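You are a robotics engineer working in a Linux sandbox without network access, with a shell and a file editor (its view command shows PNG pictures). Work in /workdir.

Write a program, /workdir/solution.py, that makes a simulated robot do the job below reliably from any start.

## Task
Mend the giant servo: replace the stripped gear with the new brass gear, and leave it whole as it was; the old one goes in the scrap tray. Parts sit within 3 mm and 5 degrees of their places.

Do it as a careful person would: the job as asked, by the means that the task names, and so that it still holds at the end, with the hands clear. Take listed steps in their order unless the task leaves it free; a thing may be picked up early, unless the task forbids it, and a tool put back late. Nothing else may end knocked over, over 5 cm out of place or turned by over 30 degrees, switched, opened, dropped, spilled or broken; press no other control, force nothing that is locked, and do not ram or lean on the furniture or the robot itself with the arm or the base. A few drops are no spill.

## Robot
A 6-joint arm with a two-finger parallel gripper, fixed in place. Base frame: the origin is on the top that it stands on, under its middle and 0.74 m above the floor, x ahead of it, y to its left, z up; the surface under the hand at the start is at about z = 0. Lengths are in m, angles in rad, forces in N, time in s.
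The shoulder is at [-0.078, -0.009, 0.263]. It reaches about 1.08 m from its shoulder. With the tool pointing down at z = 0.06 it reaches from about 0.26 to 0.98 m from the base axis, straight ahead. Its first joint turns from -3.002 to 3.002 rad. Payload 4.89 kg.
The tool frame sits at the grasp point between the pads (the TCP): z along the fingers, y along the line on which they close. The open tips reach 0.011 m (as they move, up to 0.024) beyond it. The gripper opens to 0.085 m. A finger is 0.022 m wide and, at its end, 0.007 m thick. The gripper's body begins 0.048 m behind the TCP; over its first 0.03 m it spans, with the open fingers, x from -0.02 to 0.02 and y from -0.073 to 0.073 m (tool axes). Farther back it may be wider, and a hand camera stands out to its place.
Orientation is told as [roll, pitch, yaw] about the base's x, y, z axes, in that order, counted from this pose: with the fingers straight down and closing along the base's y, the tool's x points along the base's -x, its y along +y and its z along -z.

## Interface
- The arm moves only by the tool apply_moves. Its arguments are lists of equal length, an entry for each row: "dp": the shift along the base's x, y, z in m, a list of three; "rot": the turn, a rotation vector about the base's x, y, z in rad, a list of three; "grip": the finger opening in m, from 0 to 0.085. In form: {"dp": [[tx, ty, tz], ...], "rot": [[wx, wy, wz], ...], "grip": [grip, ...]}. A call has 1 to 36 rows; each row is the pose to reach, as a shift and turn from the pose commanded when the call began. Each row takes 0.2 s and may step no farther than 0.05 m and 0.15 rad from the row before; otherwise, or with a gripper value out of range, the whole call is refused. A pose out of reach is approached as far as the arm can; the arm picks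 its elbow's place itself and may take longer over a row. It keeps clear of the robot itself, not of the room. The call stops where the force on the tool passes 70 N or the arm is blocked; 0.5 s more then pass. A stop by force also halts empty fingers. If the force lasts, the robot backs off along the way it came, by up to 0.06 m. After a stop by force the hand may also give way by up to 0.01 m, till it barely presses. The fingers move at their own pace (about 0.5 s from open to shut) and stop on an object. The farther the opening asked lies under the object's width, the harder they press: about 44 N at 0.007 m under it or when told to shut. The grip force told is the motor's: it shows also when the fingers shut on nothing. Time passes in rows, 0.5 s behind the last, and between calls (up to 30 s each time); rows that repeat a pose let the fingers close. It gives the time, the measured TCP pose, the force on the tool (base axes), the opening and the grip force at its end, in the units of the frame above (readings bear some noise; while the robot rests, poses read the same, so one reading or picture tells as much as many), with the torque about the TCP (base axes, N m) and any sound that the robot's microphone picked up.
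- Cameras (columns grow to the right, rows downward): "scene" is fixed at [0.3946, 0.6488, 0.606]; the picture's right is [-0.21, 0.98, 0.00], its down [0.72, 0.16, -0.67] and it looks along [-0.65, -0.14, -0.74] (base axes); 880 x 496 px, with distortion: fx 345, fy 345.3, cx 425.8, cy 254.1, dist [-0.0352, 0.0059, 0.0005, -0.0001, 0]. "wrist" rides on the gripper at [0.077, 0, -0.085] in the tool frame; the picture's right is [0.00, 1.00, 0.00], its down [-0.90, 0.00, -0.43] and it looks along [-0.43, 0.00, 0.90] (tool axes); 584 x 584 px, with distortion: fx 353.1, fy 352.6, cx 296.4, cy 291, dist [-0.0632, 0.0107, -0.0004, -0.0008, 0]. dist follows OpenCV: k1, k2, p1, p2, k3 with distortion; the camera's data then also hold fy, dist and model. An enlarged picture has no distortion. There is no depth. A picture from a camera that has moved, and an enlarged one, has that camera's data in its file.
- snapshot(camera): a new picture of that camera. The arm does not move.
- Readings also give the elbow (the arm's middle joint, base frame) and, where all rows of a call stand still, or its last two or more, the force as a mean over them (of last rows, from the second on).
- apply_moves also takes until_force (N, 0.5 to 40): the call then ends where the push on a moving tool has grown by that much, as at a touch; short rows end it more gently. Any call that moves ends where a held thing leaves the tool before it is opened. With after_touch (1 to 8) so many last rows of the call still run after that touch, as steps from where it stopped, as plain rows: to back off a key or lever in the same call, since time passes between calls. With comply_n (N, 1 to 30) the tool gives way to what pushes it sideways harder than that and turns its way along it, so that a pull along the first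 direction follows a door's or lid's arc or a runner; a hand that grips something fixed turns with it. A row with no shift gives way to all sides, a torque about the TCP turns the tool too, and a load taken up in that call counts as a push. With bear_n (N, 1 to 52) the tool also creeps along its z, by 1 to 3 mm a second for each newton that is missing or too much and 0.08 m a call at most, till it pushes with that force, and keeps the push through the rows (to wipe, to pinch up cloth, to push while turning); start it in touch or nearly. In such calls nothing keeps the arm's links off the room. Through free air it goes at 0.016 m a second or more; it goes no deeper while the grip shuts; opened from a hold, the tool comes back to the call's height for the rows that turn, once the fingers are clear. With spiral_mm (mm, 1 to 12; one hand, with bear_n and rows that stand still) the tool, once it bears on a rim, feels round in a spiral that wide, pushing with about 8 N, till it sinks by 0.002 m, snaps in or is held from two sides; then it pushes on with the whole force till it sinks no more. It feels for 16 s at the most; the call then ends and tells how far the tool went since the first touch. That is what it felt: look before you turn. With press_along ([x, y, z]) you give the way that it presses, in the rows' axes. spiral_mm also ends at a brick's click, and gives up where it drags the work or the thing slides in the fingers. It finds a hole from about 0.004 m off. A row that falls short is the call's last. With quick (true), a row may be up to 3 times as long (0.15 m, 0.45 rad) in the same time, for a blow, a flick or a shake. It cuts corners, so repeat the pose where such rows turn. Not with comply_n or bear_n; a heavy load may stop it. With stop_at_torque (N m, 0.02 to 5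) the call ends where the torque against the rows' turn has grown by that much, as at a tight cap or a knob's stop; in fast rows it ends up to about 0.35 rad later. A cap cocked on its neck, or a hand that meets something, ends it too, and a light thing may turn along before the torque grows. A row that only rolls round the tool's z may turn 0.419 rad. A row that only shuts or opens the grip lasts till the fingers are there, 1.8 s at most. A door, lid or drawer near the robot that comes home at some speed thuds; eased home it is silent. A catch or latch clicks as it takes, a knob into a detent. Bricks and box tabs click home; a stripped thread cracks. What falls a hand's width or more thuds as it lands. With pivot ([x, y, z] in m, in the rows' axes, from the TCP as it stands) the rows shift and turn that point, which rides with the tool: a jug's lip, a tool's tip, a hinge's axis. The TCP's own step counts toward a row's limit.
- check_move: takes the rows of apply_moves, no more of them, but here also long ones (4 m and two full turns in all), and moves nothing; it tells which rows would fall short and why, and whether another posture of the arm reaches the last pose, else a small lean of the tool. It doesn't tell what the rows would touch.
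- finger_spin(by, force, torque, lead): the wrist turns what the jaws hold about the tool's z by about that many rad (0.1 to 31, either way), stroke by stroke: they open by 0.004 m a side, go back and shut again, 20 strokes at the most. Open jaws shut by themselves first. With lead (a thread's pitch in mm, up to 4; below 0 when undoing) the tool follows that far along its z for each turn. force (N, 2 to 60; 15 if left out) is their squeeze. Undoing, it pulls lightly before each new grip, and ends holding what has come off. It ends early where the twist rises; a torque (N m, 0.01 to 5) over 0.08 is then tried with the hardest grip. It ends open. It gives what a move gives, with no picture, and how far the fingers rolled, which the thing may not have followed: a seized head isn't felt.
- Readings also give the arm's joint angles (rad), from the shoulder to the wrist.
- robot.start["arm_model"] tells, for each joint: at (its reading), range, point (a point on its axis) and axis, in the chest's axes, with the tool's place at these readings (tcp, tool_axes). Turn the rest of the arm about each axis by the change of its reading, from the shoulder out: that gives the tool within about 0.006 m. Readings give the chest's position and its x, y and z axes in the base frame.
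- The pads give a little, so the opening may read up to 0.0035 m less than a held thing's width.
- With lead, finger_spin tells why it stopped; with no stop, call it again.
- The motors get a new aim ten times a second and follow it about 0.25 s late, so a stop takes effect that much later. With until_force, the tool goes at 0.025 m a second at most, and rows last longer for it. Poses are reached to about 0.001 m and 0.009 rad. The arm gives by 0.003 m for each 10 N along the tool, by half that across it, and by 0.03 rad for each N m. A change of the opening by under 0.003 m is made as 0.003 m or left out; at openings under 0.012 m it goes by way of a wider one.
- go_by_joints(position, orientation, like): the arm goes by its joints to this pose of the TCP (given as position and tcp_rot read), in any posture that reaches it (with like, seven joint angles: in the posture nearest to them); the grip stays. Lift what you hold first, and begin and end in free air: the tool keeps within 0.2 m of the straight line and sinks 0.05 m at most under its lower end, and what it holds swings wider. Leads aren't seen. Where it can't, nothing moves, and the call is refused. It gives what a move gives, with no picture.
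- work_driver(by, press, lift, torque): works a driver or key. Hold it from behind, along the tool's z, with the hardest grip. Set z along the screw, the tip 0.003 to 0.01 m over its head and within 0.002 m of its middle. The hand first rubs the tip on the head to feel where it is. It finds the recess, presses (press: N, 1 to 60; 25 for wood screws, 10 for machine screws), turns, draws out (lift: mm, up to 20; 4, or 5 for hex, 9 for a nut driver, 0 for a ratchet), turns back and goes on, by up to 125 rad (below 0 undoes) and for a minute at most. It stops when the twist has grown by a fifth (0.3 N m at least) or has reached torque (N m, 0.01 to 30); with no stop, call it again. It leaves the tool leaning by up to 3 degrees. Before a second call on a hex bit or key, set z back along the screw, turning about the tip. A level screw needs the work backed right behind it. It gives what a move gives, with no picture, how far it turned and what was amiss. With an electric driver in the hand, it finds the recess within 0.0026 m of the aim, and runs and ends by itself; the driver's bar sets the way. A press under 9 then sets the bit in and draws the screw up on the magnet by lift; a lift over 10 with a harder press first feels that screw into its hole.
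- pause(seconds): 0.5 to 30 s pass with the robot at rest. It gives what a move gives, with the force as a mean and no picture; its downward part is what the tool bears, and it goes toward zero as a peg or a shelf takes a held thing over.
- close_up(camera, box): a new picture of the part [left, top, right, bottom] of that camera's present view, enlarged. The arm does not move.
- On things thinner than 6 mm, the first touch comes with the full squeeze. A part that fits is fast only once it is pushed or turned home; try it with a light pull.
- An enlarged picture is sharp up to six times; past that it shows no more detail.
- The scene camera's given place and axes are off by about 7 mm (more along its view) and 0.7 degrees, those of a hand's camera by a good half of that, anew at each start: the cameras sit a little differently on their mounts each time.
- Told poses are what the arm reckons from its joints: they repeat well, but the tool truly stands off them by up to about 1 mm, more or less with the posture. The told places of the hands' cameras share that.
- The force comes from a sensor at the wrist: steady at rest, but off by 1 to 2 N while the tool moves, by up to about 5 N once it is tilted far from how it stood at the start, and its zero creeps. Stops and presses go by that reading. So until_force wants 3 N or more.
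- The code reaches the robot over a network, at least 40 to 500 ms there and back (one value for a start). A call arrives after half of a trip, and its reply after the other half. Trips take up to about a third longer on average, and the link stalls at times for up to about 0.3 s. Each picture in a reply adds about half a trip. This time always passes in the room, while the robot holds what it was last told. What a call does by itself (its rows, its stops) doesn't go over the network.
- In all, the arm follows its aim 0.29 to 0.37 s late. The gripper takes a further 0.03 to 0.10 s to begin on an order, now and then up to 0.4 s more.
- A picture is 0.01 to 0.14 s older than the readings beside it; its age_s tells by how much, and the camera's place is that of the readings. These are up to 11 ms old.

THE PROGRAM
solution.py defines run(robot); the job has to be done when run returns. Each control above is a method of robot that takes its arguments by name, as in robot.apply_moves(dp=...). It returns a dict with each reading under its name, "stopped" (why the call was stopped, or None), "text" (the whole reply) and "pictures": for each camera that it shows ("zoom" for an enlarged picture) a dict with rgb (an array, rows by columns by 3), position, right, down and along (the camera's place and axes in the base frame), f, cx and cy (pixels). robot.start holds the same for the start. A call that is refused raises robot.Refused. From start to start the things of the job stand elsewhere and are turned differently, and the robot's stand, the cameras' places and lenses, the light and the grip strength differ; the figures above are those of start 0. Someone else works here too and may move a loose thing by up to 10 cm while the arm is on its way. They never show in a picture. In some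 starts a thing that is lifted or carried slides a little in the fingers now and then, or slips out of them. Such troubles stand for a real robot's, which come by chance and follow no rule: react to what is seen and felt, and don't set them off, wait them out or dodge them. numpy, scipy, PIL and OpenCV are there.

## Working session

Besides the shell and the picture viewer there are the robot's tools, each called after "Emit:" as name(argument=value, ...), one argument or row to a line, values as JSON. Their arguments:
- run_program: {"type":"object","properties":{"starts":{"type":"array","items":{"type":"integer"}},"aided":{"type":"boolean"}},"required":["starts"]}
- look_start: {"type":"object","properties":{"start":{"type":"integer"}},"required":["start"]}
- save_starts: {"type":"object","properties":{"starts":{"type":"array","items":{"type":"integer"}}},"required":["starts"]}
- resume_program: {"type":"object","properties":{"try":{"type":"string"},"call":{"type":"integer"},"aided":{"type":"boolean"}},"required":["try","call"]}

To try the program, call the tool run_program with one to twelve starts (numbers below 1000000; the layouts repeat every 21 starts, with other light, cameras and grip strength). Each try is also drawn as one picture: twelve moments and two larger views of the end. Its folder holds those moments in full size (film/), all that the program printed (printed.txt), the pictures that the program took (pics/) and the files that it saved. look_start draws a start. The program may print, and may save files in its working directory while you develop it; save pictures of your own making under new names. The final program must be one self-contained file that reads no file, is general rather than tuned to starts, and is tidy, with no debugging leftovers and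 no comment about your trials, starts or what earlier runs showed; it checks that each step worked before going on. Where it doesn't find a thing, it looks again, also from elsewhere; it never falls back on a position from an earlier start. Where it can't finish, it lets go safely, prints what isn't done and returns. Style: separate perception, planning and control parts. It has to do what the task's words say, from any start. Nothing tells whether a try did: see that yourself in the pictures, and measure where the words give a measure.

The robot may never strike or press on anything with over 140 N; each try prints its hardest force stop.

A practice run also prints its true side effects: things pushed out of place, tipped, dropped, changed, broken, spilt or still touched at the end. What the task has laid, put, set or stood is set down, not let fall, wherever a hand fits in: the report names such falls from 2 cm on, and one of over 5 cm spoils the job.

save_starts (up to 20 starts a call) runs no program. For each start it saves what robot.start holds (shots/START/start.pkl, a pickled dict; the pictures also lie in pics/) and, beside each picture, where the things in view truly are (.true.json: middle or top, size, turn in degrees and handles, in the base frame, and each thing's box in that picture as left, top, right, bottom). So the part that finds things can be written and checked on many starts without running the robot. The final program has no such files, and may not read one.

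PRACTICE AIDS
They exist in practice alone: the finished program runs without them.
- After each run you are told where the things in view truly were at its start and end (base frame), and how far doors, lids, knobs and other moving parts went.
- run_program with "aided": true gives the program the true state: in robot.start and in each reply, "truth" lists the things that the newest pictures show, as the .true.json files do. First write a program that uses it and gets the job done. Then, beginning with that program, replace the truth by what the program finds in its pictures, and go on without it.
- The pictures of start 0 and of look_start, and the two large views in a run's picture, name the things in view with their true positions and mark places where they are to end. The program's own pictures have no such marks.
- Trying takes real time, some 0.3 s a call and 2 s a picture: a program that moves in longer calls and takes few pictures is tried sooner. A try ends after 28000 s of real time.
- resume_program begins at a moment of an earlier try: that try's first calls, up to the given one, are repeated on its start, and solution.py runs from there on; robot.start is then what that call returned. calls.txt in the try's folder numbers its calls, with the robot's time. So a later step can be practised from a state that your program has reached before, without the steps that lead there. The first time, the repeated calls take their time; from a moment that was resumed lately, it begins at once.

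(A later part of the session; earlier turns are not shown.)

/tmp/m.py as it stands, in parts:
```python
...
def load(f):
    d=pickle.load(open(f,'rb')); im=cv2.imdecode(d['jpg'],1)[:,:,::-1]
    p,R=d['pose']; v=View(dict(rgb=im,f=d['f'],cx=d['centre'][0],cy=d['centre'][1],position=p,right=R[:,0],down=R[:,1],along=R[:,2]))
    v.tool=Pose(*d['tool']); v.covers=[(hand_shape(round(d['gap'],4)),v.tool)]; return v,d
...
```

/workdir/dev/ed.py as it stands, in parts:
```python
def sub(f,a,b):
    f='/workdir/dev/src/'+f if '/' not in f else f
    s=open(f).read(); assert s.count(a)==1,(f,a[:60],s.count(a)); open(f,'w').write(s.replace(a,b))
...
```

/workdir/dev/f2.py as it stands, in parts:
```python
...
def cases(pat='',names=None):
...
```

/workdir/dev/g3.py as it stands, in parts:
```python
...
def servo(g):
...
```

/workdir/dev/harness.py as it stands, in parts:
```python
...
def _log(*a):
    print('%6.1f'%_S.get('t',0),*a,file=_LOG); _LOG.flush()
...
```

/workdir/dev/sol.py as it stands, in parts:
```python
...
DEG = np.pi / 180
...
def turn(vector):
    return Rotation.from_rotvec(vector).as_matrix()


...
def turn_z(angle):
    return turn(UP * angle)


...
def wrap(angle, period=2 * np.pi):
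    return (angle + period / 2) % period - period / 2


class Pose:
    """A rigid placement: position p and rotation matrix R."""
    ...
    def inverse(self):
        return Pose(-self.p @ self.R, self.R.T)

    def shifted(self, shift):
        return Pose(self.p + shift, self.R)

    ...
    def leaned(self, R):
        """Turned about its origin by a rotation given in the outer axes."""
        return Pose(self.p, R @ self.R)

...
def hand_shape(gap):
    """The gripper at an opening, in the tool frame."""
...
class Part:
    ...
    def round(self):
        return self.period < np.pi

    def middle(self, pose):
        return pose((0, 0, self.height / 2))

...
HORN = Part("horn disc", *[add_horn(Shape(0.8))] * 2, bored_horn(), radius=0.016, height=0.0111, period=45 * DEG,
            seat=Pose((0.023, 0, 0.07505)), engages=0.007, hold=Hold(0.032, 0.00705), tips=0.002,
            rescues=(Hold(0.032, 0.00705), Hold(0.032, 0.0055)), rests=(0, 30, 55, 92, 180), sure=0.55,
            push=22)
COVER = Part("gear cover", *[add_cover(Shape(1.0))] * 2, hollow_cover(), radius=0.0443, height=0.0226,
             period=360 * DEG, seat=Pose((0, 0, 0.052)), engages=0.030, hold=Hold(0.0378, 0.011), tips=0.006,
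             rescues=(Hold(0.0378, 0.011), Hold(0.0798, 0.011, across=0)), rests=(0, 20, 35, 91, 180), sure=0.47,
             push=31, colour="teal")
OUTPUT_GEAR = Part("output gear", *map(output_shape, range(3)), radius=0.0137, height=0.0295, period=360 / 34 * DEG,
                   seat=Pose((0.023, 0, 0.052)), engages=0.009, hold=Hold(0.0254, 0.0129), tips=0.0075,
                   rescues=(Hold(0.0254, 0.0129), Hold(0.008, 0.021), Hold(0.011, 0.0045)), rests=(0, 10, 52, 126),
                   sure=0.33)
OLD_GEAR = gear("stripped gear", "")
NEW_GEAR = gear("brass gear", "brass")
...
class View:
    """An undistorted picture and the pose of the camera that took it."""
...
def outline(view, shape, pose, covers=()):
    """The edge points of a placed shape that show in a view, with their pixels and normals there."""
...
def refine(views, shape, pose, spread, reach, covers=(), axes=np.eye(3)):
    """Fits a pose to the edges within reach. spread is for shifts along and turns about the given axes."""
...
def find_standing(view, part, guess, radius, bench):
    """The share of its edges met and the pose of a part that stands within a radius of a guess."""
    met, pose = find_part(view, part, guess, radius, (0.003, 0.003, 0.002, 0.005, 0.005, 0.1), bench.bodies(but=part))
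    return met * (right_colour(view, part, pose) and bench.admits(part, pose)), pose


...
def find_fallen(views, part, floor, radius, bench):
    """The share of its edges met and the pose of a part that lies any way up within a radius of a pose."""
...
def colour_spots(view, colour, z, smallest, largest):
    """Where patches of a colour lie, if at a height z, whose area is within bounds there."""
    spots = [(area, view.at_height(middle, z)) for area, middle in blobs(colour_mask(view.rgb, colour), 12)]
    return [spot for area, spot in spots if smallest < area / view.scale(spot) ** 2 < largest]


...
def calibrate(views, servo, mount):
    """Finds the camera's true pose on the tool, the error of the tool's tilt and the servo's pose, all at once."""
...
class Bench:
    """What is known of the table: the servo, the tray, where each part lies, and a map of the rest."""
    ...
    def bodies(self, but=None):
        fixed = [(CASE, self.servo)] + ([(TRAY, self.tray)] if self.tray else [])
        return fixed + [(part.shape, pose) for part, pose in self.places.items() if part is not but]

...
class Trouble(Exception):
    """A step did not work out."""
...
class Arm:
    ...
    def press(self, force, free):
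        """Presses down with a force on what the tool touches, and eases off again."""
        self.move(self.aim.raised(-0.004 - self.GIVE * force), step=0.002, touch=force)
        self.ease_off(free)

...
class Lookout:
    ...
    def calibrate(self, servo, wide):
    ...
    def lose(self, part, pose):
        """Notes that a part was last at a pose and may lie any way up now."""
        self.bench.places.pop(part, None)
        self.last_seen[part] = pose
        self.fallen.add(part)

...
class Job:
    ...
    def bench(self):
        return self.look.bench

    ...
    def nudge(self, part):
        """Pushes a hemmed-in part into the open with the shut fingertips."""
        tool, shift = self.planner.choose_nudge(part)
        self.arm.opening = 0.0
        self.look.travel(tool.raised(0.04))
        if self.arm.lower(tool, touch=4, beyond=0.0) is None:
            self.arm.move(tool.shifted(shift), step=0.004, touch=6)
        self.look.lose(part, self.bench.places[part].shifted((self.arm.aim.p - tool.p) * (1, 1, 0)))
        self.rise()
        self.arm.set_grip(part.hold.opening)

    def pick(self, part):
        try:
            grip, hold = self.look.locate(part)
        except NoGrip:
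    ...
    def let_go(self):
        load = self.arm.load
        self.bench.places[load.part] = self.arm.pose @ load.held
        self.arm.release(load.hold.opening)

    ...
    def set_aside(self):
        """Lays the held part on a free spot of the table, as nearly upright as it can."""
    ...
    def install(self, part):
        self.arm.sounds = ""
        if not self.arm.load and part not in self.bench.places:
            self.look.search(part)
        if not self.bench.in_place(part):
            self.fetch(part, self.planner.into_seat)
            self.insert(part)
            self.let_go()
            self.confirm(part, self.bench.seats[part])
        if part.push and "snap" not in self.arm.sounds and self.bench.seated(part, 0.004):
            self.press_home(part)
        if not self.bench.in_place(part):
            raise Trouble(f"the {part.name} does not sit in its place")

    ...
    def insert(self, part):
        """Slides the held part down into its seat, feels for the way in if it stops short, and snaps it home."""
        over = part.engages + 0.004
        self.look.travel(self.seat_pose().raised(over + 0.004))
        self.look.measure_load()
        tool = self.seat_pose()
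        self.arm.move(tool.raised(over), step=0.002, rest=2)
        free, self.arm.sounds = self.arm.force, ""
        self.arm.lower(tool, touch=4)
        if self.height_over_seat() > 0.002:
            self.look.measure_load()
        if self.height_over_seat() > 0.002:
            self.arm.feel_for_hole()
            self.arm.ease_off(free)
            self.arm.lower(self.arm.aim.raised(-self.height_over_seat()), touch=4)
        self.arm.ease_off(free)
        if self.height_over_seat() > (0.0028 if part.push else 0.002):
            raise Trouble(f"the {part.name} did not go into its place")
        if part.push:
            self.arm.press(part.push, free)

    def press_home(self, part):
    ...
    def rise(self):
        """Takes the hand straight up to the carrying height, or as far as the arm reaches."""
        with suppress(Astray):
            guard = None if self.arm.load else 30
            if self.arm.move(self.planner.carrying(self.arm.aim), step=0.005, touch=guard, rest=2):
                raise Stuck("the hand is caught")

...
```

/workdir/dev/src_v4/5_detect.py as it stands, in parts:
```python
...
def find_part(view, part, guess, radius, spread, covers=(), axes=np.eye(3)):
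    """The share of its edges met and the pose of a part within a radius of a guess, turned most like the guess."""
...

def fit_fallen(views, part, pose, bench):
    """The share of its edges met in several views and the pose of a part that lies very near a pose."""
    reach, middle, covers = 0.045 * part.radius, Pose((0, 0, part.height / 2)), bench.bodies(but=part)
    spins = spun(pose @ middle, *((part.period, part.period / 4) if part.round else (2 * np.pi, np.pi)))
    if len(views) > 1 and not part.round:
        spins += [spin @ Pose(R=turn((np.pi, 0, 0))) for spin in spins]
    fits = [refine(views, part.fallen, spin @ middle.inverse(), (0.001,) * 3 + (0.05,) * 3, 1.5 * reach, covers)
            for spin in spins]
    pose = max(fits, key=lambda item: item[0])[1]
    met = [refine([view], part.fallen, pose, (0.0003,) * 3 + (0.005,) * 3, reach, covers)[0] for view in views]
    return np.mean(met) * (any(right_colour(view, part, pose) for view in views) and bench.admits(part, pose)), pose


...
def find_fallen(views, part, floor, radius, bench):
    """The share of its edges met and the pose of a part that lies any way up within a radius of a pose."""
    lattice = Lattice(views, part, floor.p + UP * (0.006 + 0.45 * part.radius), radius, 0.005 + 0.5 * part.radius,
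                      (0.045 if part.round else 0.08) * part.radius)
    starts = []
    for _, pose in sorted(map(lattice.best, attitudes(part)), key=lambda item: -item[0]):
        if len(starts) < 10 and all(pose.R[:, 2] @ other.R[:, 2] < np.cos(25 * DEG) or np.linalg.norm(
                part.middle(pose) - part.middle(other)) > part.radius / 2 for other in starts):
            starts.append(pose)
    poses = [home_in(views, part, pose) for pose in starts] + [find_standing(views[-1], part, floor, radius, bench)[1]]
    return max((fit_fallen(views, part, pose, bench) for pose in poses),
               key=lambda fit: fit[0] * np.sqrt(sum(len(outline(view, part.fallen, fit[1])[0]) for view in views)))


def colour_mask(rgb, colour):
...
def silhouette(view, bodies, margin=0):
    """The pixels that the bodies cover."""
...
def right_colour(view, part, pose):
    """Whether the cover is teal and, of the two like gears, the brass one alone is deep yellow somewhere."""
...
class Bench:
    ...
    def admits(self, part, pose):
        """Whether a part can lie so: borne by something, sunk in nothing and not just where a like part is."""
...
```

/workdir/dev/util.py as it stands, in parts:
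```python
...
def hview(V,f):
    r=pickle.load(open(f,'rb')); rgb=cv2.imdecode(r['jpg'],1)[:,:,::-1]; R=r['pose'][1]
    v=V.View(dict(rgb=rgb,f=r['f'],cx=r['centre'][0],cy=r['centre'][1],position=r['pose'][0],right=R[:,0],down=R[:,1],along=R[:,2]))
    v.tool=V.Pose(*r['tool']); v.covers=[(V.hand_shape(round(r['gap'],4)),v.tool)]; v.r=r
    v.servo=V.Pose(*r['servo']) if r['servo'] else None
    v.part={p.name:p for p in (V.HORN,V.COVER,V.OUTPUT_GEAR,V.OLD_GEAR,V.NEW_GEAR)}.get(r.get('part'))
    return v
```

View /tmp/a.png

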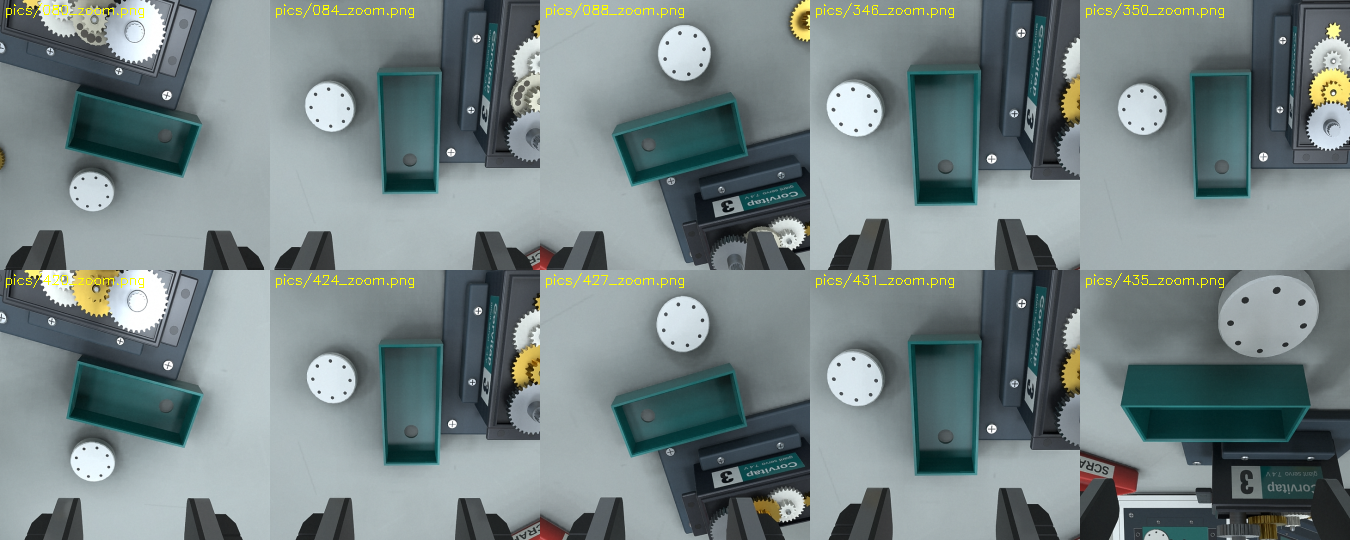

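```bash
cd /workdir/dev; cat > replay.py <<'EOF'
import sys,json,glob,pickle,cv2,numpy as np
sys.path.insert(0,'/workdir/dev')
import sol as S
np.set_printoptions(precision=2,suppress=True,linewidth=170)
def pic(d,n):
    f=glob.glob(f'/workdir/runs/{d}/pics/{n}*.png')[-1]; p=json.load(open(f[:-4]+'.json')); p['rgb']=cv2.imread(f)[:,:,::-1]; return p
class R:
    def __init__(s,d,cal,guess):
        s.d=d; c=S.View(pic(d,'000_wrist'))
        s.nom=S.Pose((0.077,0,-0.085),S.Rotation.from_matrix(np.array([[0,1,0],[-.9023,0,-.431],[-.431,0,.9023]]).T).as_matrix())
        s.mount,s.lean=s.nom,np.eye(3)
        vs=[s.view(n) for n in cal]
        s.mount,s.lean,s.servo,met=S.calibrate(vs,guess,s.nom); print('cal',met,s.servo.p)
    def view(s,n,gap=0.085):
        v=S.View(pic(s.d,n)); v.tool=(v.pose@s.nom.inverse()).leaned(s.lean); v.pose=v.tool@s.mount; v.covers=[(S.hand_shape(gap),v.tool)]; return v
if __name__=='__main__':
    r=R('030_start122',['010','014','017','021','025'],S.Pose((0.054,0.752,-0.06),S.turn_z(np.pi/4)))
    b=S.Bench(r.servo); b.places={}
    for ns in (['080','084','088'],['420','424','427']):
        vs=[r.view(n,0.048) for n in ns]
        spot=S.colour_spots(vs[1],'teal',b.table+0.011,0.001,0.01)[0]
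        met,pose=S.find_fallen(vs,S.COVER,S.Pose((*spot[:2],b.table),r.servo.R),0.03,b)
        print(ns,met,pose.tilt/S.DEG,r.servo.inverse()(S.COVER.middle(pose))*1e3)
        mid=S.Pose((0,0,S.COVER.height/2))
        for a in (0,1):
          for f in (0,1):
            p=pose@mid@S.Pose(R=S.turn_z(a*np.pi)@S.turn((f*np.pi,0,0)))@mid.inverse()
            m,p=S.refine(vs,S.COVER.fallen,p,(0.001,)*3+(0.05,)*3,0.003,b.bodies())
            n=sum(len(S.outline(v,S.COVER.fallen,p)[0]) for v in vs)
            print('  ',a,f,'tilt %.0f met %.2f n %d key %.1f'%(p.tilt/S.DEG,m,n,m*n**.5),'standing',[round(S.find_standing(v,S.COVER,p,0.02,b)[0],2) for v in vs] if p.stands else '')
EOF
python3 replay.py
```

```text
cal 0.8843839901950077 [ 0.06  0.75 -0.06]
['080', '084', '088'] 0.7306412279023808 0.21787791465783313 [ 38.52 -61.32  10.93]
   0 0 tilt 0 met 0.73 n 627 key 18.2 standing [np.float64(0.0), np.float64(0.0), np.float64(0.75)]
   0 1 tilt 180 met 0.66 n 1159 key 22.4 standing 
   1 0 tilt 0 met 0.72 n 627 key 18.1 standing [np.float64(0.0), np.float64(0.0), np.float64(0.75)]
   1 1 tilt 180 met 0.63 n 1159 key 21.3 standing 
['420', '424', '427'] 0.6635941365978191 179.72749327362973 [ 38.55 -61.24  10.63]
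   0 0 tilt 180 met 0.66 n 1158 key 22.4 standing 
   0 1 tilt 0 met 0.73 n 626 key 18.2 standing [np.float64(0.0), np.float64(0.0), np.float64(0.75)]
   1 0 tilt 180 met 0.63 n 1158 key 21.3 standing 
   1 1 tilt 0 met 0.72 n 626 key 18.1 standing [np.float64(0.0), np.float64(0.0), np.float64(0.75)]
```

```bash
cd /workdir/dev; cat f2.py | head -60; cat ed.py
```

```text
import sys,time; sys.path.insert(0,'/workdir/dev')
from util import *
import sol as V
from sol import *
cv2.setNumThreads(1)
def cases(pat='',names=None):
    for d in sorted(glob.glob('/workdir/runs/01[37]_start*'))+sorted(glob.glob('/workdir/runs/02*_start*')):
        if pat not in d: continue
        G={}
        for f in sorted(glob.glob(d+'/*data.pkl')): G.setdefault(pickle.load(open(f,'rb'))['part'],[]).append(f)
        for n,fs in G.items():
            if names and not any(k in n for k in names): continue
            vs=[hview(V,f) for f in fs]; v=vs[-1]
            t=v.r['truth'][n if n!='brass gear' else 'new brass gear']
            P={p.name:p for p in (HORN,COVER,OUTPUT_GEAR,OLD_GEAR,NEW_GEAR)}
            covers=[(CASE,v.servo)]+[(P[a].shape,Pose(p,R)) for a,p,R in v.r['bodies'] if a!=n]
            yield d.split('/')[-1],v.part,vs,t,covers
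if __name__=='__main__':
  ims=[]
  for name,part,vs,t,covers in cases('',sys.argv[2:]):
    views=vs[-3:]; c=np.array(t['centre']); table=vs[0].servo.p[2]
    cen=np.array([c[0]+0.008,c[1]-0.006,table+(0 if c[2]-table<0.04 else 0.054)])
    t0=time.time()
    res=[(*find_fallen(views,part,Pose(cen),0.045,covers),0)]
    print(name,part.name,t['tilt'],len(vs),'err',np.round((part.middle(res[0][1])-c)*1e3,1),[(round(float(a),2),round(e),round(p.tilt/DEG)) for a,p,e in res[:1]+[r for r in res if abs(r[1].tilt-res[0][1].tilt)>0.35][:1]],'%.1fs'%(time.time()-t0),flush=True)
    ims.append(draw(V,views[-1],[(part.fallen,res[0][1])]))
  grid(ims,6,name='/workdir/pics/%s.png'%sys.argv[1],sz=260)
def sub(f,a,b):
    f='/workdir/dev/src/'+f if '/' not in f else f
    s=open(f).read(); assert s.count(a)==1,(f,a[:60],s.count(a)); open(f,'w').write(s.replace(a,b))
def between(f,a,b,new):
    f='/workdir/dev/src/'+f
    s=open(f).read(); assert s.count(a)==1,(f,a,s.count(a)); i=s.index(a); j=s.index(b,i+1) if b else len(s); open(f,'w').write(s[:i]+new+s[j:])
```

```bash
cd /workdir/dev; cp ../solution.py sol_run030.py; python3 - <<'EOF'
from ed import *
sub('5_detect.py','''def fit_fallen(views, part, pose, bench):''','''def best_fit(views, part, fits):
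    """The best of (share of edges met, pose) pairs; a side that shows more edges has the harder test."""
    def merit(fit):
        return fit[0] * np.sqrt(sum(len(outline(view, part.fallen, fit[1])[0]) for view in views))

    return max(fits, key=merit)


def fit_fallen(views, part, pose, bench):''')
sub('5_detect.py','''    pose = max(fits, key=lambda item: item[0])[1]
    met = [refine''','''    pose = best_fit(views, part, fits)[1]
    met = [refine''')
sub('5_detect.py','''    return max((fit_fallen(views, part, pose, bench) for pose in poses),
               key=lambda fit: fit[0] * np.sqrt(sum(len(outline(view, part.fallen, fit[1])[0]) for view in views)))
''','''    return best_fit(views, part, [fit_fallen(views, part, pose, bench) for pose in poses])
''')
EOF
./build.sh; python3 replay.py; sed -n '/def hview/,/^def /p' util.py; cat > /tmp/c.py <<'EOF'
import sys; sys.path.insert(0,'/workdir/dev')
from replay import *
r=R('030_start122',['010','014','017','021','025'],S.Pose((0.054,0.752,-0.06),S.turn_z(np.pi/4)))
b=S.Bench(r.servo); b.places={}
for n in ('080','084','088','346'):
    v=r.view(n,0.048); g=r.servo@S.Pose((0.0385,-0.0613,0))
    met,pose=S.find_part(v,S.COVER,g,0.02,(0.003,0.003,0.002,0.005,0.005,0.1),b.bodies())
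    ins=S.silhouette(v,[(S.COVER.shape,pose)])
    print(n,met,r.servo.inverse()(pose.p)*1e3,S.right_colour(v,S.COVER,pose),S.colour_mask(v.rgb,'teal')[ins].mean(),b.admits(S.COVER,pose),np.median(v.rgb[ins],0))
EOF
python3 /tmp/c.py
```

```text
cal 0.8843839901950077 [ 0.06  0.75 -0.06]
['080', '084', '088'] 0.668152488927972 179.6299010003903 [ 38.52 -61.32  10.5 ]
   0 0 tilt 180 met 0.66 n 1159 key 22.4 standing 
   0 1 tilt 0 met 0.73 n 627 key 18.2 standing [np.float64(0.0), np.float64(0.0), np.float64(0.75)]
   1 0 tilt 180 met 0.63 n 1159 key 21.3 standing 
   1 1 tilt 0 met 0.72 n 627 key 18.1 standing [np.float64(0.0), np.float64(0.0), np.float64(0.75)]
['420', '424', '427'] 0.6635942636592425 179.6972640714797 [ 38.54 -61.24  10.63]
   0 0 tilt 180 met 0.66 n 1158 key 22.4 standing 
   0 1 tilt 0 met 0.73 n 626 key 18.2 standing [np.float64(0.0), np.float64(0.0), np.float64(0.75)]
   1 0 tilt 180 met 0.63 n 1158 key 21.3 standing 
   1 1 tilt 0 met 0.72 n 626 key 18.1 standing [np.float64(0.0), np.float64(0.0), np.float64(0.75)]
def hview(V,f):
    r=pickle.load(open(f,'rb')); rgb=cv2.imdecode(r['jpg'],1)[:,:,::-1]; R=r['pose'][1]
    v=V.View(dict(rgb=rgb,f=r['f'],cx=r['centre'][0],cy=r['centre'][1],position=r['pose'][0],right=R[:,0],down=R[:,1],along=R[:,2]))
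    v.tool=V.Pose(*r['tool']); v.covers=[(V.hand_shape(round(r['gap'],4)),v.tool)]; v.r=r
    v.servo=V.Pose(*r['servo']) if r['servo'] else None
    v.part={p.name:p for p in (V.HORN,V.COVER,V.OUTPUT_GEAR,V.OLD_GEAR,V.NEW_GEAR)}.get(r.get('part'))
    return v
cal 0.8843839901950077 [ 0.06  0.75 -0.06]
080 0.6678425375282352 [ 38.09 -61.77  -5.15] True 0.8722316865417377 False [26. 59. 60.]
084 0.6181085856138593 [ 39.66 -60.46  -8.59] True 0.6312605141221261 False [65. 92. 96.]
088 0.752189348952231 [ 38.7  -61.36  -0.27] True 0.9529152684563759 True [38. 79. 81.]
346 0.6890178400953573 [ 38.29 -61.37   0.08] True 0.671569588808263 True [67. 96. 99.]
```

```bash
cd /workdir/dev; cat > f5.py <<'EOF'
import sys,time; sys.path.insert(0,'/workdir/dev')
from util import *
import sol as V
from sol import *
import f2
cv2.setNumThreads(1)
P={p.name:p for p in (HORN,COVER,OUTPUT_GEAR,OLD_GEAR,NEW_GEAR)}
jobs=[]
for f in sorted(glob.glob('/workdir/runs/02*/*_fal0.pkl')):
    r=pickle.load(open(f,'rb'))
    if r['part']=='gear cover': jobs.append(('f',f))
for name,part,vs,t,covers in f2.cases('',['cover']): jobs.append(('d',(name,vs,t)))
for kind,j in jobs[int(sys.argv[1])::2]:
    if kind=='f':
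        views=[hview(V,j.replace('fal0','fal%d'%i)) for i in range(3)]; r=views[0].r; t=r['truth'].get('gear cover'); name=j.split('/')[-2]
        floor,radius=Pose(*r['guess']),r['radius']
    else:
        name,vs,t=j; views=vs[-3:]; r=views[-1].r; c=np.array(t['centre']); table=vs[0].servo.p[2]
        floor,radius=Pose((c[0]+0.008,c[1]-0.006,table+(0 if c[2]-table<0.04 else 0.054))),0.03
    b=Bench(views[0].servo); b.places={P[a]:Pose(p,R) for a,p,R in r['bodies'] if a!='gear cover'}
    met,pose=find_fallen(views,COVER,floor,radius,b)
    print(kind,name,'met %.2f tilt %.0f/%s'%(met,pose.tilt/DEG,t['tilt']),np.round((COVER.middle(pose)-t['centre'])*1e3,1),'yaw %.0f'%wrap(pose.yaw/DEG-t['yaw'],360),flush=True)
EOF
(python3 f5.py 0 > /tmp/f5a.txt 2>&1 &) ; python3 f5.py 1 > /tmp/f5b.txt 2>&1; sleep 20; cat /tmp/f5a.txt /tmp/f5b.txt
```

```text
f 021_start116 met 0.89 tilt 0/0 [-0.1  0.9  0.7] yaw -0
f 022_start0 met 0.70 tilt 90/90 [-1.   0.7 -0.1] yaw -0
f 022_start0 met 0.82 tilt 90/90 [0.7 0.  0.1] yaw 0
f 022_start5 met 0.88 tilt 0/0 [-0.4  0.6  0.5] yaw -0
f 022_start9 met 0.89 tilt 0/0 [ 0.5  0.2 -0.6] yaw -0
f 023_start2 met 0.89 tilt 0/0 [ 0.3 -0.1  1.1] yaw 0
f 023_start7 met 0.86 tilt 0/0 [ 0.2 -0.3  1.1] yaw 0
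f 024_start12 met 0.88 tilt 0/0 [-0.5 -0.  -0.6] yaw 0
f 024_start12 met 0.34 tilt 29/0 [0.8 0.2 3.9] yaw 0
f 024_start13 met 0.89 tilt 0/0 [-0.4  1.1  0.3] yaw 1
f 026_start7 met 0.91 tilt 0/0 [ 0.4 -0.7  1.1] yaw 0
f 028_start13 met 0.88 tilt 0/0 [-0.3  0.9  0.9] yaw -0
f 028_start19 met 0.88 tilt 0/0 [ 0.2 -0.4  0.2] yaw 0
f 029_start12 met 0.89 tilt 0/0 [-0.4  0.  -0.3] yaw -0
f 029_start7 met 0.89 tilt 0/0 [ 0.2 -0.5  0.8] yaw 0
d 017_start0 met 0.62 tilt 180/180 [-0.7  1.  -0.5] yaw 48
d 017_start10 met 0.59 tilt 180/180 [0.2 0.1 0.4] yaw -66
d 017_start3 met 0.89 tilt 0/0 [ 0.7 -0.1  0.2] yaw 0
d 017_start5 met 0.58 tilt 180/180 [-0.   0.6 -0.8] yaw -61
d 017_start8 met 0.58 tilt 166/165 [-0.1 -0.7  0.1] yaw -1
f 022_start0 met 0.62 tilt 180/180 [-0.7 -0.1 -0.1] yaw 21
f 022_start0 met 0.64 tilt 180/180 [ 0.1  0.8 -0.1] yaw 169
f 022_start3 met 0.90 tilt 0/0 [0.2 0.  0.7] yaw 1
f 022_start8 met 0.88 tilt 0/0 [-0.7 -0.1  0.5] yaw -1
f 023_start11 met 0.90 tilt 0/0 [0.2 0.5 0.2] yaw -0
f 023_start6 met 0.89 tilt 0/0 [-0.1 -0.  -1. ] yaw 0
f 024_start12 met 0.89 tilt 0/0 [-0.4 -0.1  0.1] yaw 0
f 024_start12 met 0.89 tilt 0/0 [-0.2 -0.3 -0.5] yaw 1
f 024_start12 met 0.91 tilt 0/0 [-0.2 -0.8 -0.6] yaw 0
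f 024_start14 met 0.88 tilt 0/0 [0.8 0.4 0.6] yaw 0
f 028_start11 met 0.89 tilt 0/0 [0.2 1.  0.5] yaw 0
f 028_start17 met 0.89 tilt 0/0 [ 0.3  0.9 -0.8] yaw -0
f 029_start1 met 0.88 tilt 0/0 [1.1 0.3 0.1] yaw -0
f 029_start3 met 0.91 tilt 0/0 [ 0.2 -0.2  0.4] yaw 0
d 013_start103 met 0.90 tilt 12/11 [0.  0.  1.3] yaw 1
d 017_start1 met 0.87 tilt 0/0 [0.5 0.1 0.4] yaw -1
d 017_start2 met 0.59 tilt 180/180 [-0.2 -0.8  0.3] yaw 94
d 017_start4 met 0.64 tilt 180/180 [-0.9 -1.2 -0.3] yaw 30
d 017_start7 met 0.65 tilt 180/180 [ 0.8 -0.6  0.5] yaw 28
d 017_start9 met 0.61 tilt 180/180 [ 1.3 -0.1 -1.8] yaw -110
```

```bash
cd /workdir/dev; python3 - <<'EOF'
from ed import *
sub('8_job.py','''            self.insert(part)
            self.let_go()
''','''            if not self.insert(part):
                self.set_aside()
                self.look.lose(part, self.bench.places[part])
                raise Trouble(f"the {part.name} did not go into its place")
            self.let_go()
''')
sub('8_job.py','''        """Slides the held part down into its seat, feels for the way in if it stops short, and snaps it home."""
''','''        """Slides the held part into its seat, feeling for the way if need be, and snaps it home; tells if it is in."""
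''')
sub('8_job.py','''            raise Trouble(f"the {part.name} did not go into its place")
        if part.push:
            self.arm.press(part.push, free)
''','''            self.rise()
            return False
        if part.push:
            self.arm.press(part.push, free)
        return True
''')
EOF
cat faults.py; cat > misfit.py <<'EOF'

# ---- forced misfit (practice only): the first insertion of a part aims 6 mm off
_ins=Job.insert; _missed=set()
def _ins2(self,part):
    if part in _missed or np.random.default_rng().random()<0.5:
        _missed.add(part); return _ins(self,part)
    _missed.add(part); seat=self.bench.seats[part]; _log('INJECT misfit',part.name)
    self.bench.seats[part]=seat.shifted(self.bench.servo.R@(0,0.0065,0))
    try: return _ins(self,part)
    finally: self.bench.seats[part]=seat
Job.insert=_ins2
EOF
./build.sh harness.py drops.py misfit.py; awk 'length>120{print FILENAME": "FNR": "length}' sol.py
```

```text
# ---- injected faults (practice only)
_RNG=np.random.default_rng()
_ins=Job.insert
def _ins2(self,part):
    n=_S.setdefault('ins',{}); n[part.name]=n.get(part.name,0)+1
    if n[part.name]>1: return _ins(self,part)
    a=_RNG.uniform(0,2*np.pi); bias=np.array([np.cos(a),np.sin(a),0])*_RNG.uniform(0.9,2.0)*MM
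    _log('INJECT bias',part.name,bias*1e3)
    ml=self.look.measure_load; done=[0]
    def ml2():
        load=self.arm.load
        if done[0]: load.held=load.held.shifted(-bias)
        ml(); load.held=load.held.shifted(bias); done[0]=1
    self.look.measure_load=ml2
    try: return _ins(self,part)
    finally: del self.look.measure_load
Job.insert=_ins2
_run=run
def run(robot):
    robot.start['pictures']['scene']['rgb']=np.zeros_like(robot.start['pictures']['scene']['rgb'])
    _run(robot)
_ga=_Rob.__getattr__
def _ga2(s,n):
    g=_ga(s,n)
    if n!='snapshot': return g
    def h(**k):
        r=g(**k)
        if k['camera']=='scene': r['pictures']['scene']['rgb']=np.zeros_like(r['pictures']['scene']['rgb'])
        return r
    return h
_Rob.__getattr__=_ga2

_pr=Arm.press
def _pr2(self,force,free):
    if self.load and _RNG.random()<0.5: _log('INJECT weak press'); force=6
    _pr(self,force,free)
Arm.press=_pr2
```

Emit:
run_program(
  starts=[2,4,6,9,10,15,16,18],
  aided=true,
)

```text
start 2: the program ran to its end; ended at 1545 s after 709 calls; force stops 0; side effects: none; picture: runs/031_start2/film.png
truly, at the start (base frame, m): new brass gear middle [0.777, -0.653, -0.054], turned 177.0 degrees; gear cover middle [0.693, -0.57, 0.003], turned -90.0 degrees; horn disc middle [0.693, -0.593, 0.021], turned -90.0 degrees; scrap tray top [0.595, -0.714, -0.056], turned -127.0 degrees
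truly, at the end (base frame, m): gear cover middle [0.693, -0.57, 0.003], turned -90.0 degrees; horn disc middle [0.693, -0.593, 0.021], turned -47.0 degrees; stripped gear middle [0.596, -0.712, -0.05], turned -89.0 degrees; scrap tray top [0.595, -0.714, -0.056], turned -127.0 degrees; scrap tray middle [0.595, -0.714, -0.049], turned -127.0 degrees; servo leaflet middle [0.969, -0.61, 0.073], turned -103.0 degrees; rover aerial middle [0.745, -0.877, -0.016], turned -90.0 degrees; aerial block middle [0.745, -0.877, -0.053], turned -90.0 degrees; rover receiver middle [0.673, -0.883, -0.052], turned -100.0 degrees; rover wheel middle [0.69, -0.955, -0.028], turned 113.0 degrees
Trying again, since the horn disc slipped out of the fingers.
Trying again, since the output gear slipped out of the fingers.
Trying again, since the brass gear slipped out of the fingers.
Trying again, since the output gear slipped out of the fingers.
Trying again, since the output gear slipped out of the fingers.
The servo is mended and the stripped gear is in the scrap tray.
t 1544.4 pics 181 cpu 483

start 4: the program ran to its end; ended at 1874 s after 805 calls; force stops 0; side effects: none; picture: runs/031_start4/film.png
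truly, at the start (base frame, m): new brass gear middle [0.593, -0.641, -0.054], turned -7.0 degrees; gear cover middle [0.693, -0.57, 0.003], turned -90.0 degrees; horn disc middle [0.693, -0.593, 0.021], turned -90.0 degrees; scrap tray top [0.704, -0.753, -0.056], turned -71.0 degrees
truly, at the end (base frame, m): new brass gear middle [0.593, -0.641, -0.054], turned -7.0 degrees; output gear middle [0.663, -0.45, -0.045], turned -90.0 degrees; gear cover middle [0.583, -0.45, -0.049], turned -90.0 degrees; horn disc middle [0.593, -0.55, -0.054], turned -90.0 degrees; stripped gear middle [0.694, -0.722, -0.049], turned -110.0 degrees; scrap tray top [0.704, -0.753, -0.056], turned -71.0 degrees; scrap tray middle [0.704, -0.753, -0.049], turned -71.0 degrees; servo leaflet middle [0.998, -0.671, 0.073], turned -86.0 degrees; rover aerial middle [0.745, -0.877, -0.016], turned -90.0 degrees; aerial block middle [0.745, -0.877, -0.053], turned -90.0 degrees; rover receiver middle [0.673, -0.883, -0.052], turned -100.0 degrees; rover wheel middle [0.69, -0.955, -0.028], turned 113.0 degrees
Trying again, since the stripped gear slipped out of the fingers.
Stopped, since the stripped gear is not to be seen. Not done: put the stripped gear in the scrap tray; fit the brass gear; put back the output gear; put back the gear cover; put back the horn disc; see that the stripped gear is still in the tray.
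t 1874.2 pics 232 cpu 682

start 6: the program ran to its end; ended at 1043 s after 582 calls; force stops 0; side effects: servo gear worn was dropped, not set down; picture: runs/031_start6/film.png
truly, at the start (base frame, m): new brass gear middle [0.698, -0.472, -0.054], turned 41.0 degrees; gear cover middle [0.693, -0.57, 0.003], turned -90.0 degrees; horn disc middle [0.693, -0.593, 0.021], turned -90.0 degrees; scrap tray top [0.572, -0.713, -0.056], turned -75.0 degrees
truly, at the end (base frame, m): gear cover middle [0.693, -0.57, 0.003], turned -90.0 degrees; horn disc middle [0.693, -0.593, 0.021], turned -91.0 degrees; stripped gear middle [0.573, -0.713, -0.05], turned -94.0 degrees; scrap tray top [0.572, -0.713, -0.056], turned -75.0 degrees; servo leaflet middle [0.912, -0.452, 0.073], turned -105.0 degrees; scrap tray middle [0.572, -0.713, -0.049], turned -75.0 degrees; rover aerial middle [0.745, -0.877, -0.016], turned -90.0 degrees; aerial block middle [0.745, -0.877, -0.053], turned -90.0 degrees; rover receiver middle [0.673, -0.883, -0.052], turned -100.0 degrees; rover wheel middle [0.69, -0.955, -0.028], turned 113.0 degrees
Trying again, since the gear cover slipped out of the fingers.
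Trying again, since the stripped gear slipped out of the fingers.
Trying again, since the stripped gear slipped out of the fingers.
Trying again, since the output gear slipped out of the fingers.
Trying again, since the gear cover slipped out of the fingers.
The servo is mended and the stripped gear is in the scrap tray.
t 1042.8 pics 137 cpu 268

start 9: the program ran to its end; ended at 1086 s after 654 calls; force stops 0; side effects: none; picture: runs/031_start9/film.png
truly, at the start (base frame, m): new brass gear middle [0.605, -0.707, -0.054], turned -79.0 degrees; gear cover middle [0.693, -0.57, 0.003], turned -90.0 degrees; horn disc middle [0.693, -0.593, 0.021], turned -90.0 degrees; scrap tray top [0.762, -0.741, -0.056], turned 3.0 degrees
truly, at the end (base frame, m): gear cover middle [0.693, -0.57, 0.003], turned -90.0 degrees; horn disc middle [0.693, -0.593, 0.021], turned 180.0 degrees; stripped gear middle [0.748, -0.729, -0.05], turned -149.0 degrees; scrap tray top [0.762, -0.741, -0.056], turned 3.0 degrees; scrap tray middle [0.762, -0.741, -0.049], turned 3.0 degrees; servo leaflet middle [0.966, -0.517, 0.073], turned -98.0 degrees; rover aerial middle [0.745, -0.877, -0.016], turned -90.0 degrees; aerial block middle [0.745, -0.877, -0.053], turned -90.0 degrees; rover receiver middle [0.673, -0.883, -0.052], turned -100.0 degrees; rover wheel middle [0.69, -0.955, -0.028], turned 113.0 degrees
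Trying again, since the gear cover slipped out of the fingers.
Trying again, since the output gear slipped out of the fingers.
Trying again, since the stripped gear slipped out of the fingers.
Trying again, since the brass gear slipped out of the fingers.
Trying again, since the brass gear slipped out of the fingers.
Trying again, since the horn disc does not sit in its place.
The servo is mended and the stripped gear is in the scrap tray.
t 1086.3 pics 156 cpu 270

start 10: the program ran to its end; ended at 668 s after 399 calls; force stops 0; side effects: servo gear worn was dropped, not set down; picture: runs/031_start10/film.png
truly, at the start (base frame, m): new brass gear middle [0.749, -0.604, -0.054], turned -45.0 degrees; gear cover middle [0.693, -0.57, 0.003], turned -90.0 degrees; horn disc middle [0.693, -0.593, 0.021], turned -90.0 degrees; scrap tray top [0.771, -0.74, -0.056], turned -36.0 degrees
truly, at the end (base frame, m): gear cover middle [0.693, -0.57, 0.003], turned -90.0 degrees; horn disc middle [0.693, -0.593, 0.021], turned -91.0 degrees; stripped gear middle [0.77, -0.711, -0.05], turned 47.0 degrees; scrap tray top [0.771, -0.74, -0.056], turned -36.0 degrees; scrap tray middle [0.771, -0.74, -0.049], turned -36.0 degrees; servo leaflet middle [0.999, -0.577, 0.073], turned -94.0 degrees; rover aerial middle [0.745, -0.877, -0.016], turned -90.0 degrees; aerial block middle [0.745, -0.877, -0.053], turned -90.0 degrees; rover receiver middle [0.673, -0.883, -0.052], turned -100.0 degrees; rover wheel middle [0.69, -0.955, -0.028], turned 113.0 degrees
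Trying again, since the gear cover slipped out of the fingers.
Trying again, since the output gear slipped out of the fingers.
Trying again, since the stripped gear slipped out of the fingers.
Trying again, since the stripped gear slipped out of the fingers.
Trying again, since the stripped gear slipped out of the fingers.
Trying again, since the horn disc did not go into its place.
The servo is mended and the stripped gear is in the scrap tray.
t 667.9 pics 97 cpu 141

start 15: the program ran to its end; ended at 794 s after 489 calls; force stops 0; side effects: servo gear worn was dropped, not set down; picture: runs/031_start15/film.png
truly, at the start (base frame, m): new brass gear middle [0.189, 0.637, 0.006], turned -139.0 degrees; gear cover middle [0.257, 0.52, 0.063], turned 90.0 degrees; horn disc middle [0.257, 0.543, 0.081], turned 90.0 degrees; scrap tray top [0.306, 0.71, 0.004], turned -39.0 degrees; servo leaflet middle [-0.051, 0.608, 0.133], turned 84.0 degrees
truly, at the end (base frame, m): gear cover middle [0.257, 0.52, 0.063], turned 90.0 degrees; horn disc middle [0.257, 0.543, 0.081], turned 1.0 degrees; stripped gear middle [0.306, 0.709, 0.01], turned 148.0 degrees; scrap tray top [0.306, 0.71, 0.004], turned -39.0 degrees; scrap tray middle [0.306, 0.71, 0.011], turned -39.0 degrees; servo leaflet middle [-0.051, 0.608, 0.133], turned 84.0 degrees; rover aerial middle [0.205, 0.827, 0.044], turned 90.0 degrees; aerial block middle [0.205, 0.827, 0.007], turned 90.0 degrees; rover receiver middle [0.277, 0.833, 0.008], turned 80.0 degrees; rover wheel middle [0.26, 0.905, 0.032], turned -67.0 degrees
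Trying again, since the gear cover slipped out of the fingers.
Trying again, since the stripped gear slipped out of the fingers.
Trying again, since the stripped gear slipped out of the fingers.
Trying again, since the stripped gear slipped out of the fingers.
Trying again, since the brass gear slipped out of the fingers.
Trying again, since the output gear does not sit in its place.
Trying again, since the horn disc does not sit in its place.
The servo is mended and the stripped gear is in the scrap tray.
t 793.5 pics 114 cpu 154

start 16: the program ran to its end; ended at 2138 s after 1290 calls; force stops 0; side effects: servo output on the floor; pressed on wallx+ with the arm or base; picture: runs/031_start16/film.png
truly, at the start (base frame, m): new brass gear middle [0.251, -0.659, 0.006], turned 88.0 degrees; gear cover middle [0.257, -0.479, 0.063], turned -45.0 degrees; horn disc middle [0.273, -0.495, 0.081], turned -45.0 degrees; scrap tray top [0.391, -0.573, 0.004], turned -142.0 degrees
truly, at the end (base frame, m): new brass gear middle [0.26, -0.482, 0.063], turned 83.0 degrees; output gear middle [-0.55, -0.656, -0.727], turned -37.0 degrees; gear cover middle [0.229, -0.316, 0.011], turned -43.0 degrees; horn disc middle [0.306, -0.377, 0.006], turned -46.0 degrees; stripped gear middle [0.389, -0.572, 0.01], turned -45.0 degrees; scrap tray top [0.391, -0.573, 0.004], turned -142.0 degrees; scrap tray middle [0.391, -0.573, 0.011], turned -142.0 degrees; servo leaflet middle [0.423, -0.225, 0.133], turned -35.0 degrees; rover aerial middle [0.51, -0.659, 0.044], turned -45.0 degrees; aerial block middle [0.51, -0.659, 0.007], turned -45.0 degrees; rover receiver middle [0.464, -0.714, 0.008], turned -55.0 degrees; rover wheel middle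 [0.527, -0.753, 0.032], turned 158.0 degrees
Trying again, since the horn disc slipped out of the fingers.
Trying again, since the output gear slipped out of the fingers.
Trying again, since the brass gear slipped out of the fingers.
Trying again, since the output gear slipped out of the fingers.
Trying again, since there is no way to grip the output gear.
Trying again, since there is no way to grip the output gear.
Trying again, since there is no way to grip the output gear.
Trying again, since the output gear slipped out of the fingers.
Trying again, since the arm did not get there (stopped in row 20: the arm was blocked (upper arm on something outside); the commanded pose is now the measured one).
Trying again, since the arm did not get there (stopped in row 20: the arm was blocked (upper arm on something outside); the commanded pose is now the measured one).
Trying again, since the arm did not get there (stopped in row 19: the arm was blocked (upper arm on something outside); the commanded pose is now the measured one).
Trying again, since the arm did not get there (stopped in row 19: the arm was blocked (upper arm on something outside); the commanded pose is now the measured one).
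Stopped, since the arm did not get there (stopped in row 20: the arm was blocked (upper arm on something outside); the commanded pose is now the measured one). Not done: put back the output gear; put back the gear cover; put back the horn disc; see that the stripped gear is still in the tray.
t 2138.0 pics 275 cpu 900

start 18: the program ran to its end; ended at 918 s after 564 calls; force stops 0; side effects: none; picture: runs/031_start18/film.png
truly, at the start (base frame, m): new brass gear middle [0.579, -0.358, 0.006], turned -127.0 degrees; gear cover middle [0.398, -0.337, 0.063], turned -45.0 degrees; horn disc middle [0.414, -0.354, 0.081], turned -45.0 degrees; scrap tray top [0.49, -0.465, 0.004], turned 36.0 degrees
truly, at the end (base frame, m): new brass gear middle [0.401, -0.341, 0.063], turned -102.0 degrees; output gear middle [0.293, -0.252, 0.013], turned -46.0 degrees; gear cover middle [0.287, -0.223, 0.016], turned -44.0 degrees; horn disc middle [0.298, -0.388, 0.006], turned -45.0 degrees; stripped gear middle [0.489, -0.465, 0.01], turned -45.0 degrees; scrap tray top [0.49, -0.465, 0.004], turned 36.0 degrees; scrap tray middle [0.49, -0.465, 0.011], turned 36.0 degrees; servo leaflet middle [0.674, -0.16, 0.133], turned -59.0 degrees; rover aerial middle [0.652, -0.518, 0.044], turned -45.0 degrees; aerial block middle [0.652, -0.518, 0.007], turned -45.0 degrees; rover receiver middle [0.605, -0.573, 0.008], turned -55.0 degrees; rover wheel middle [0.668, -0.612, 0.032], turned 158.0 degrees
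Trying again, since the brass gear slipped out of the fingers.
Trying again, since the gear cover slipped out of the fingers.
Trying again, since the gear cover slipped out of the fingers.
Trying again, since the gear cover slipped out of the fingers.
Trying again, since the gear cover slipped out of the fingers.
Trying again, since the gear cover did not go into its place.
Trying again, since the gear cover did not go into its place.
Trying again, since the gear cover did not touch down where it should.
Trying again, since the gear cover did not touch down where it should.
Trying again, since the gear cover did not touch down where it should.
Stopped, since the gear cover did not touch down where it should. Not done: put back the gear cover; put back the horn disc; see that the stripped gear is still in the tray.
t 917.8 pics 129 cpu 179
```

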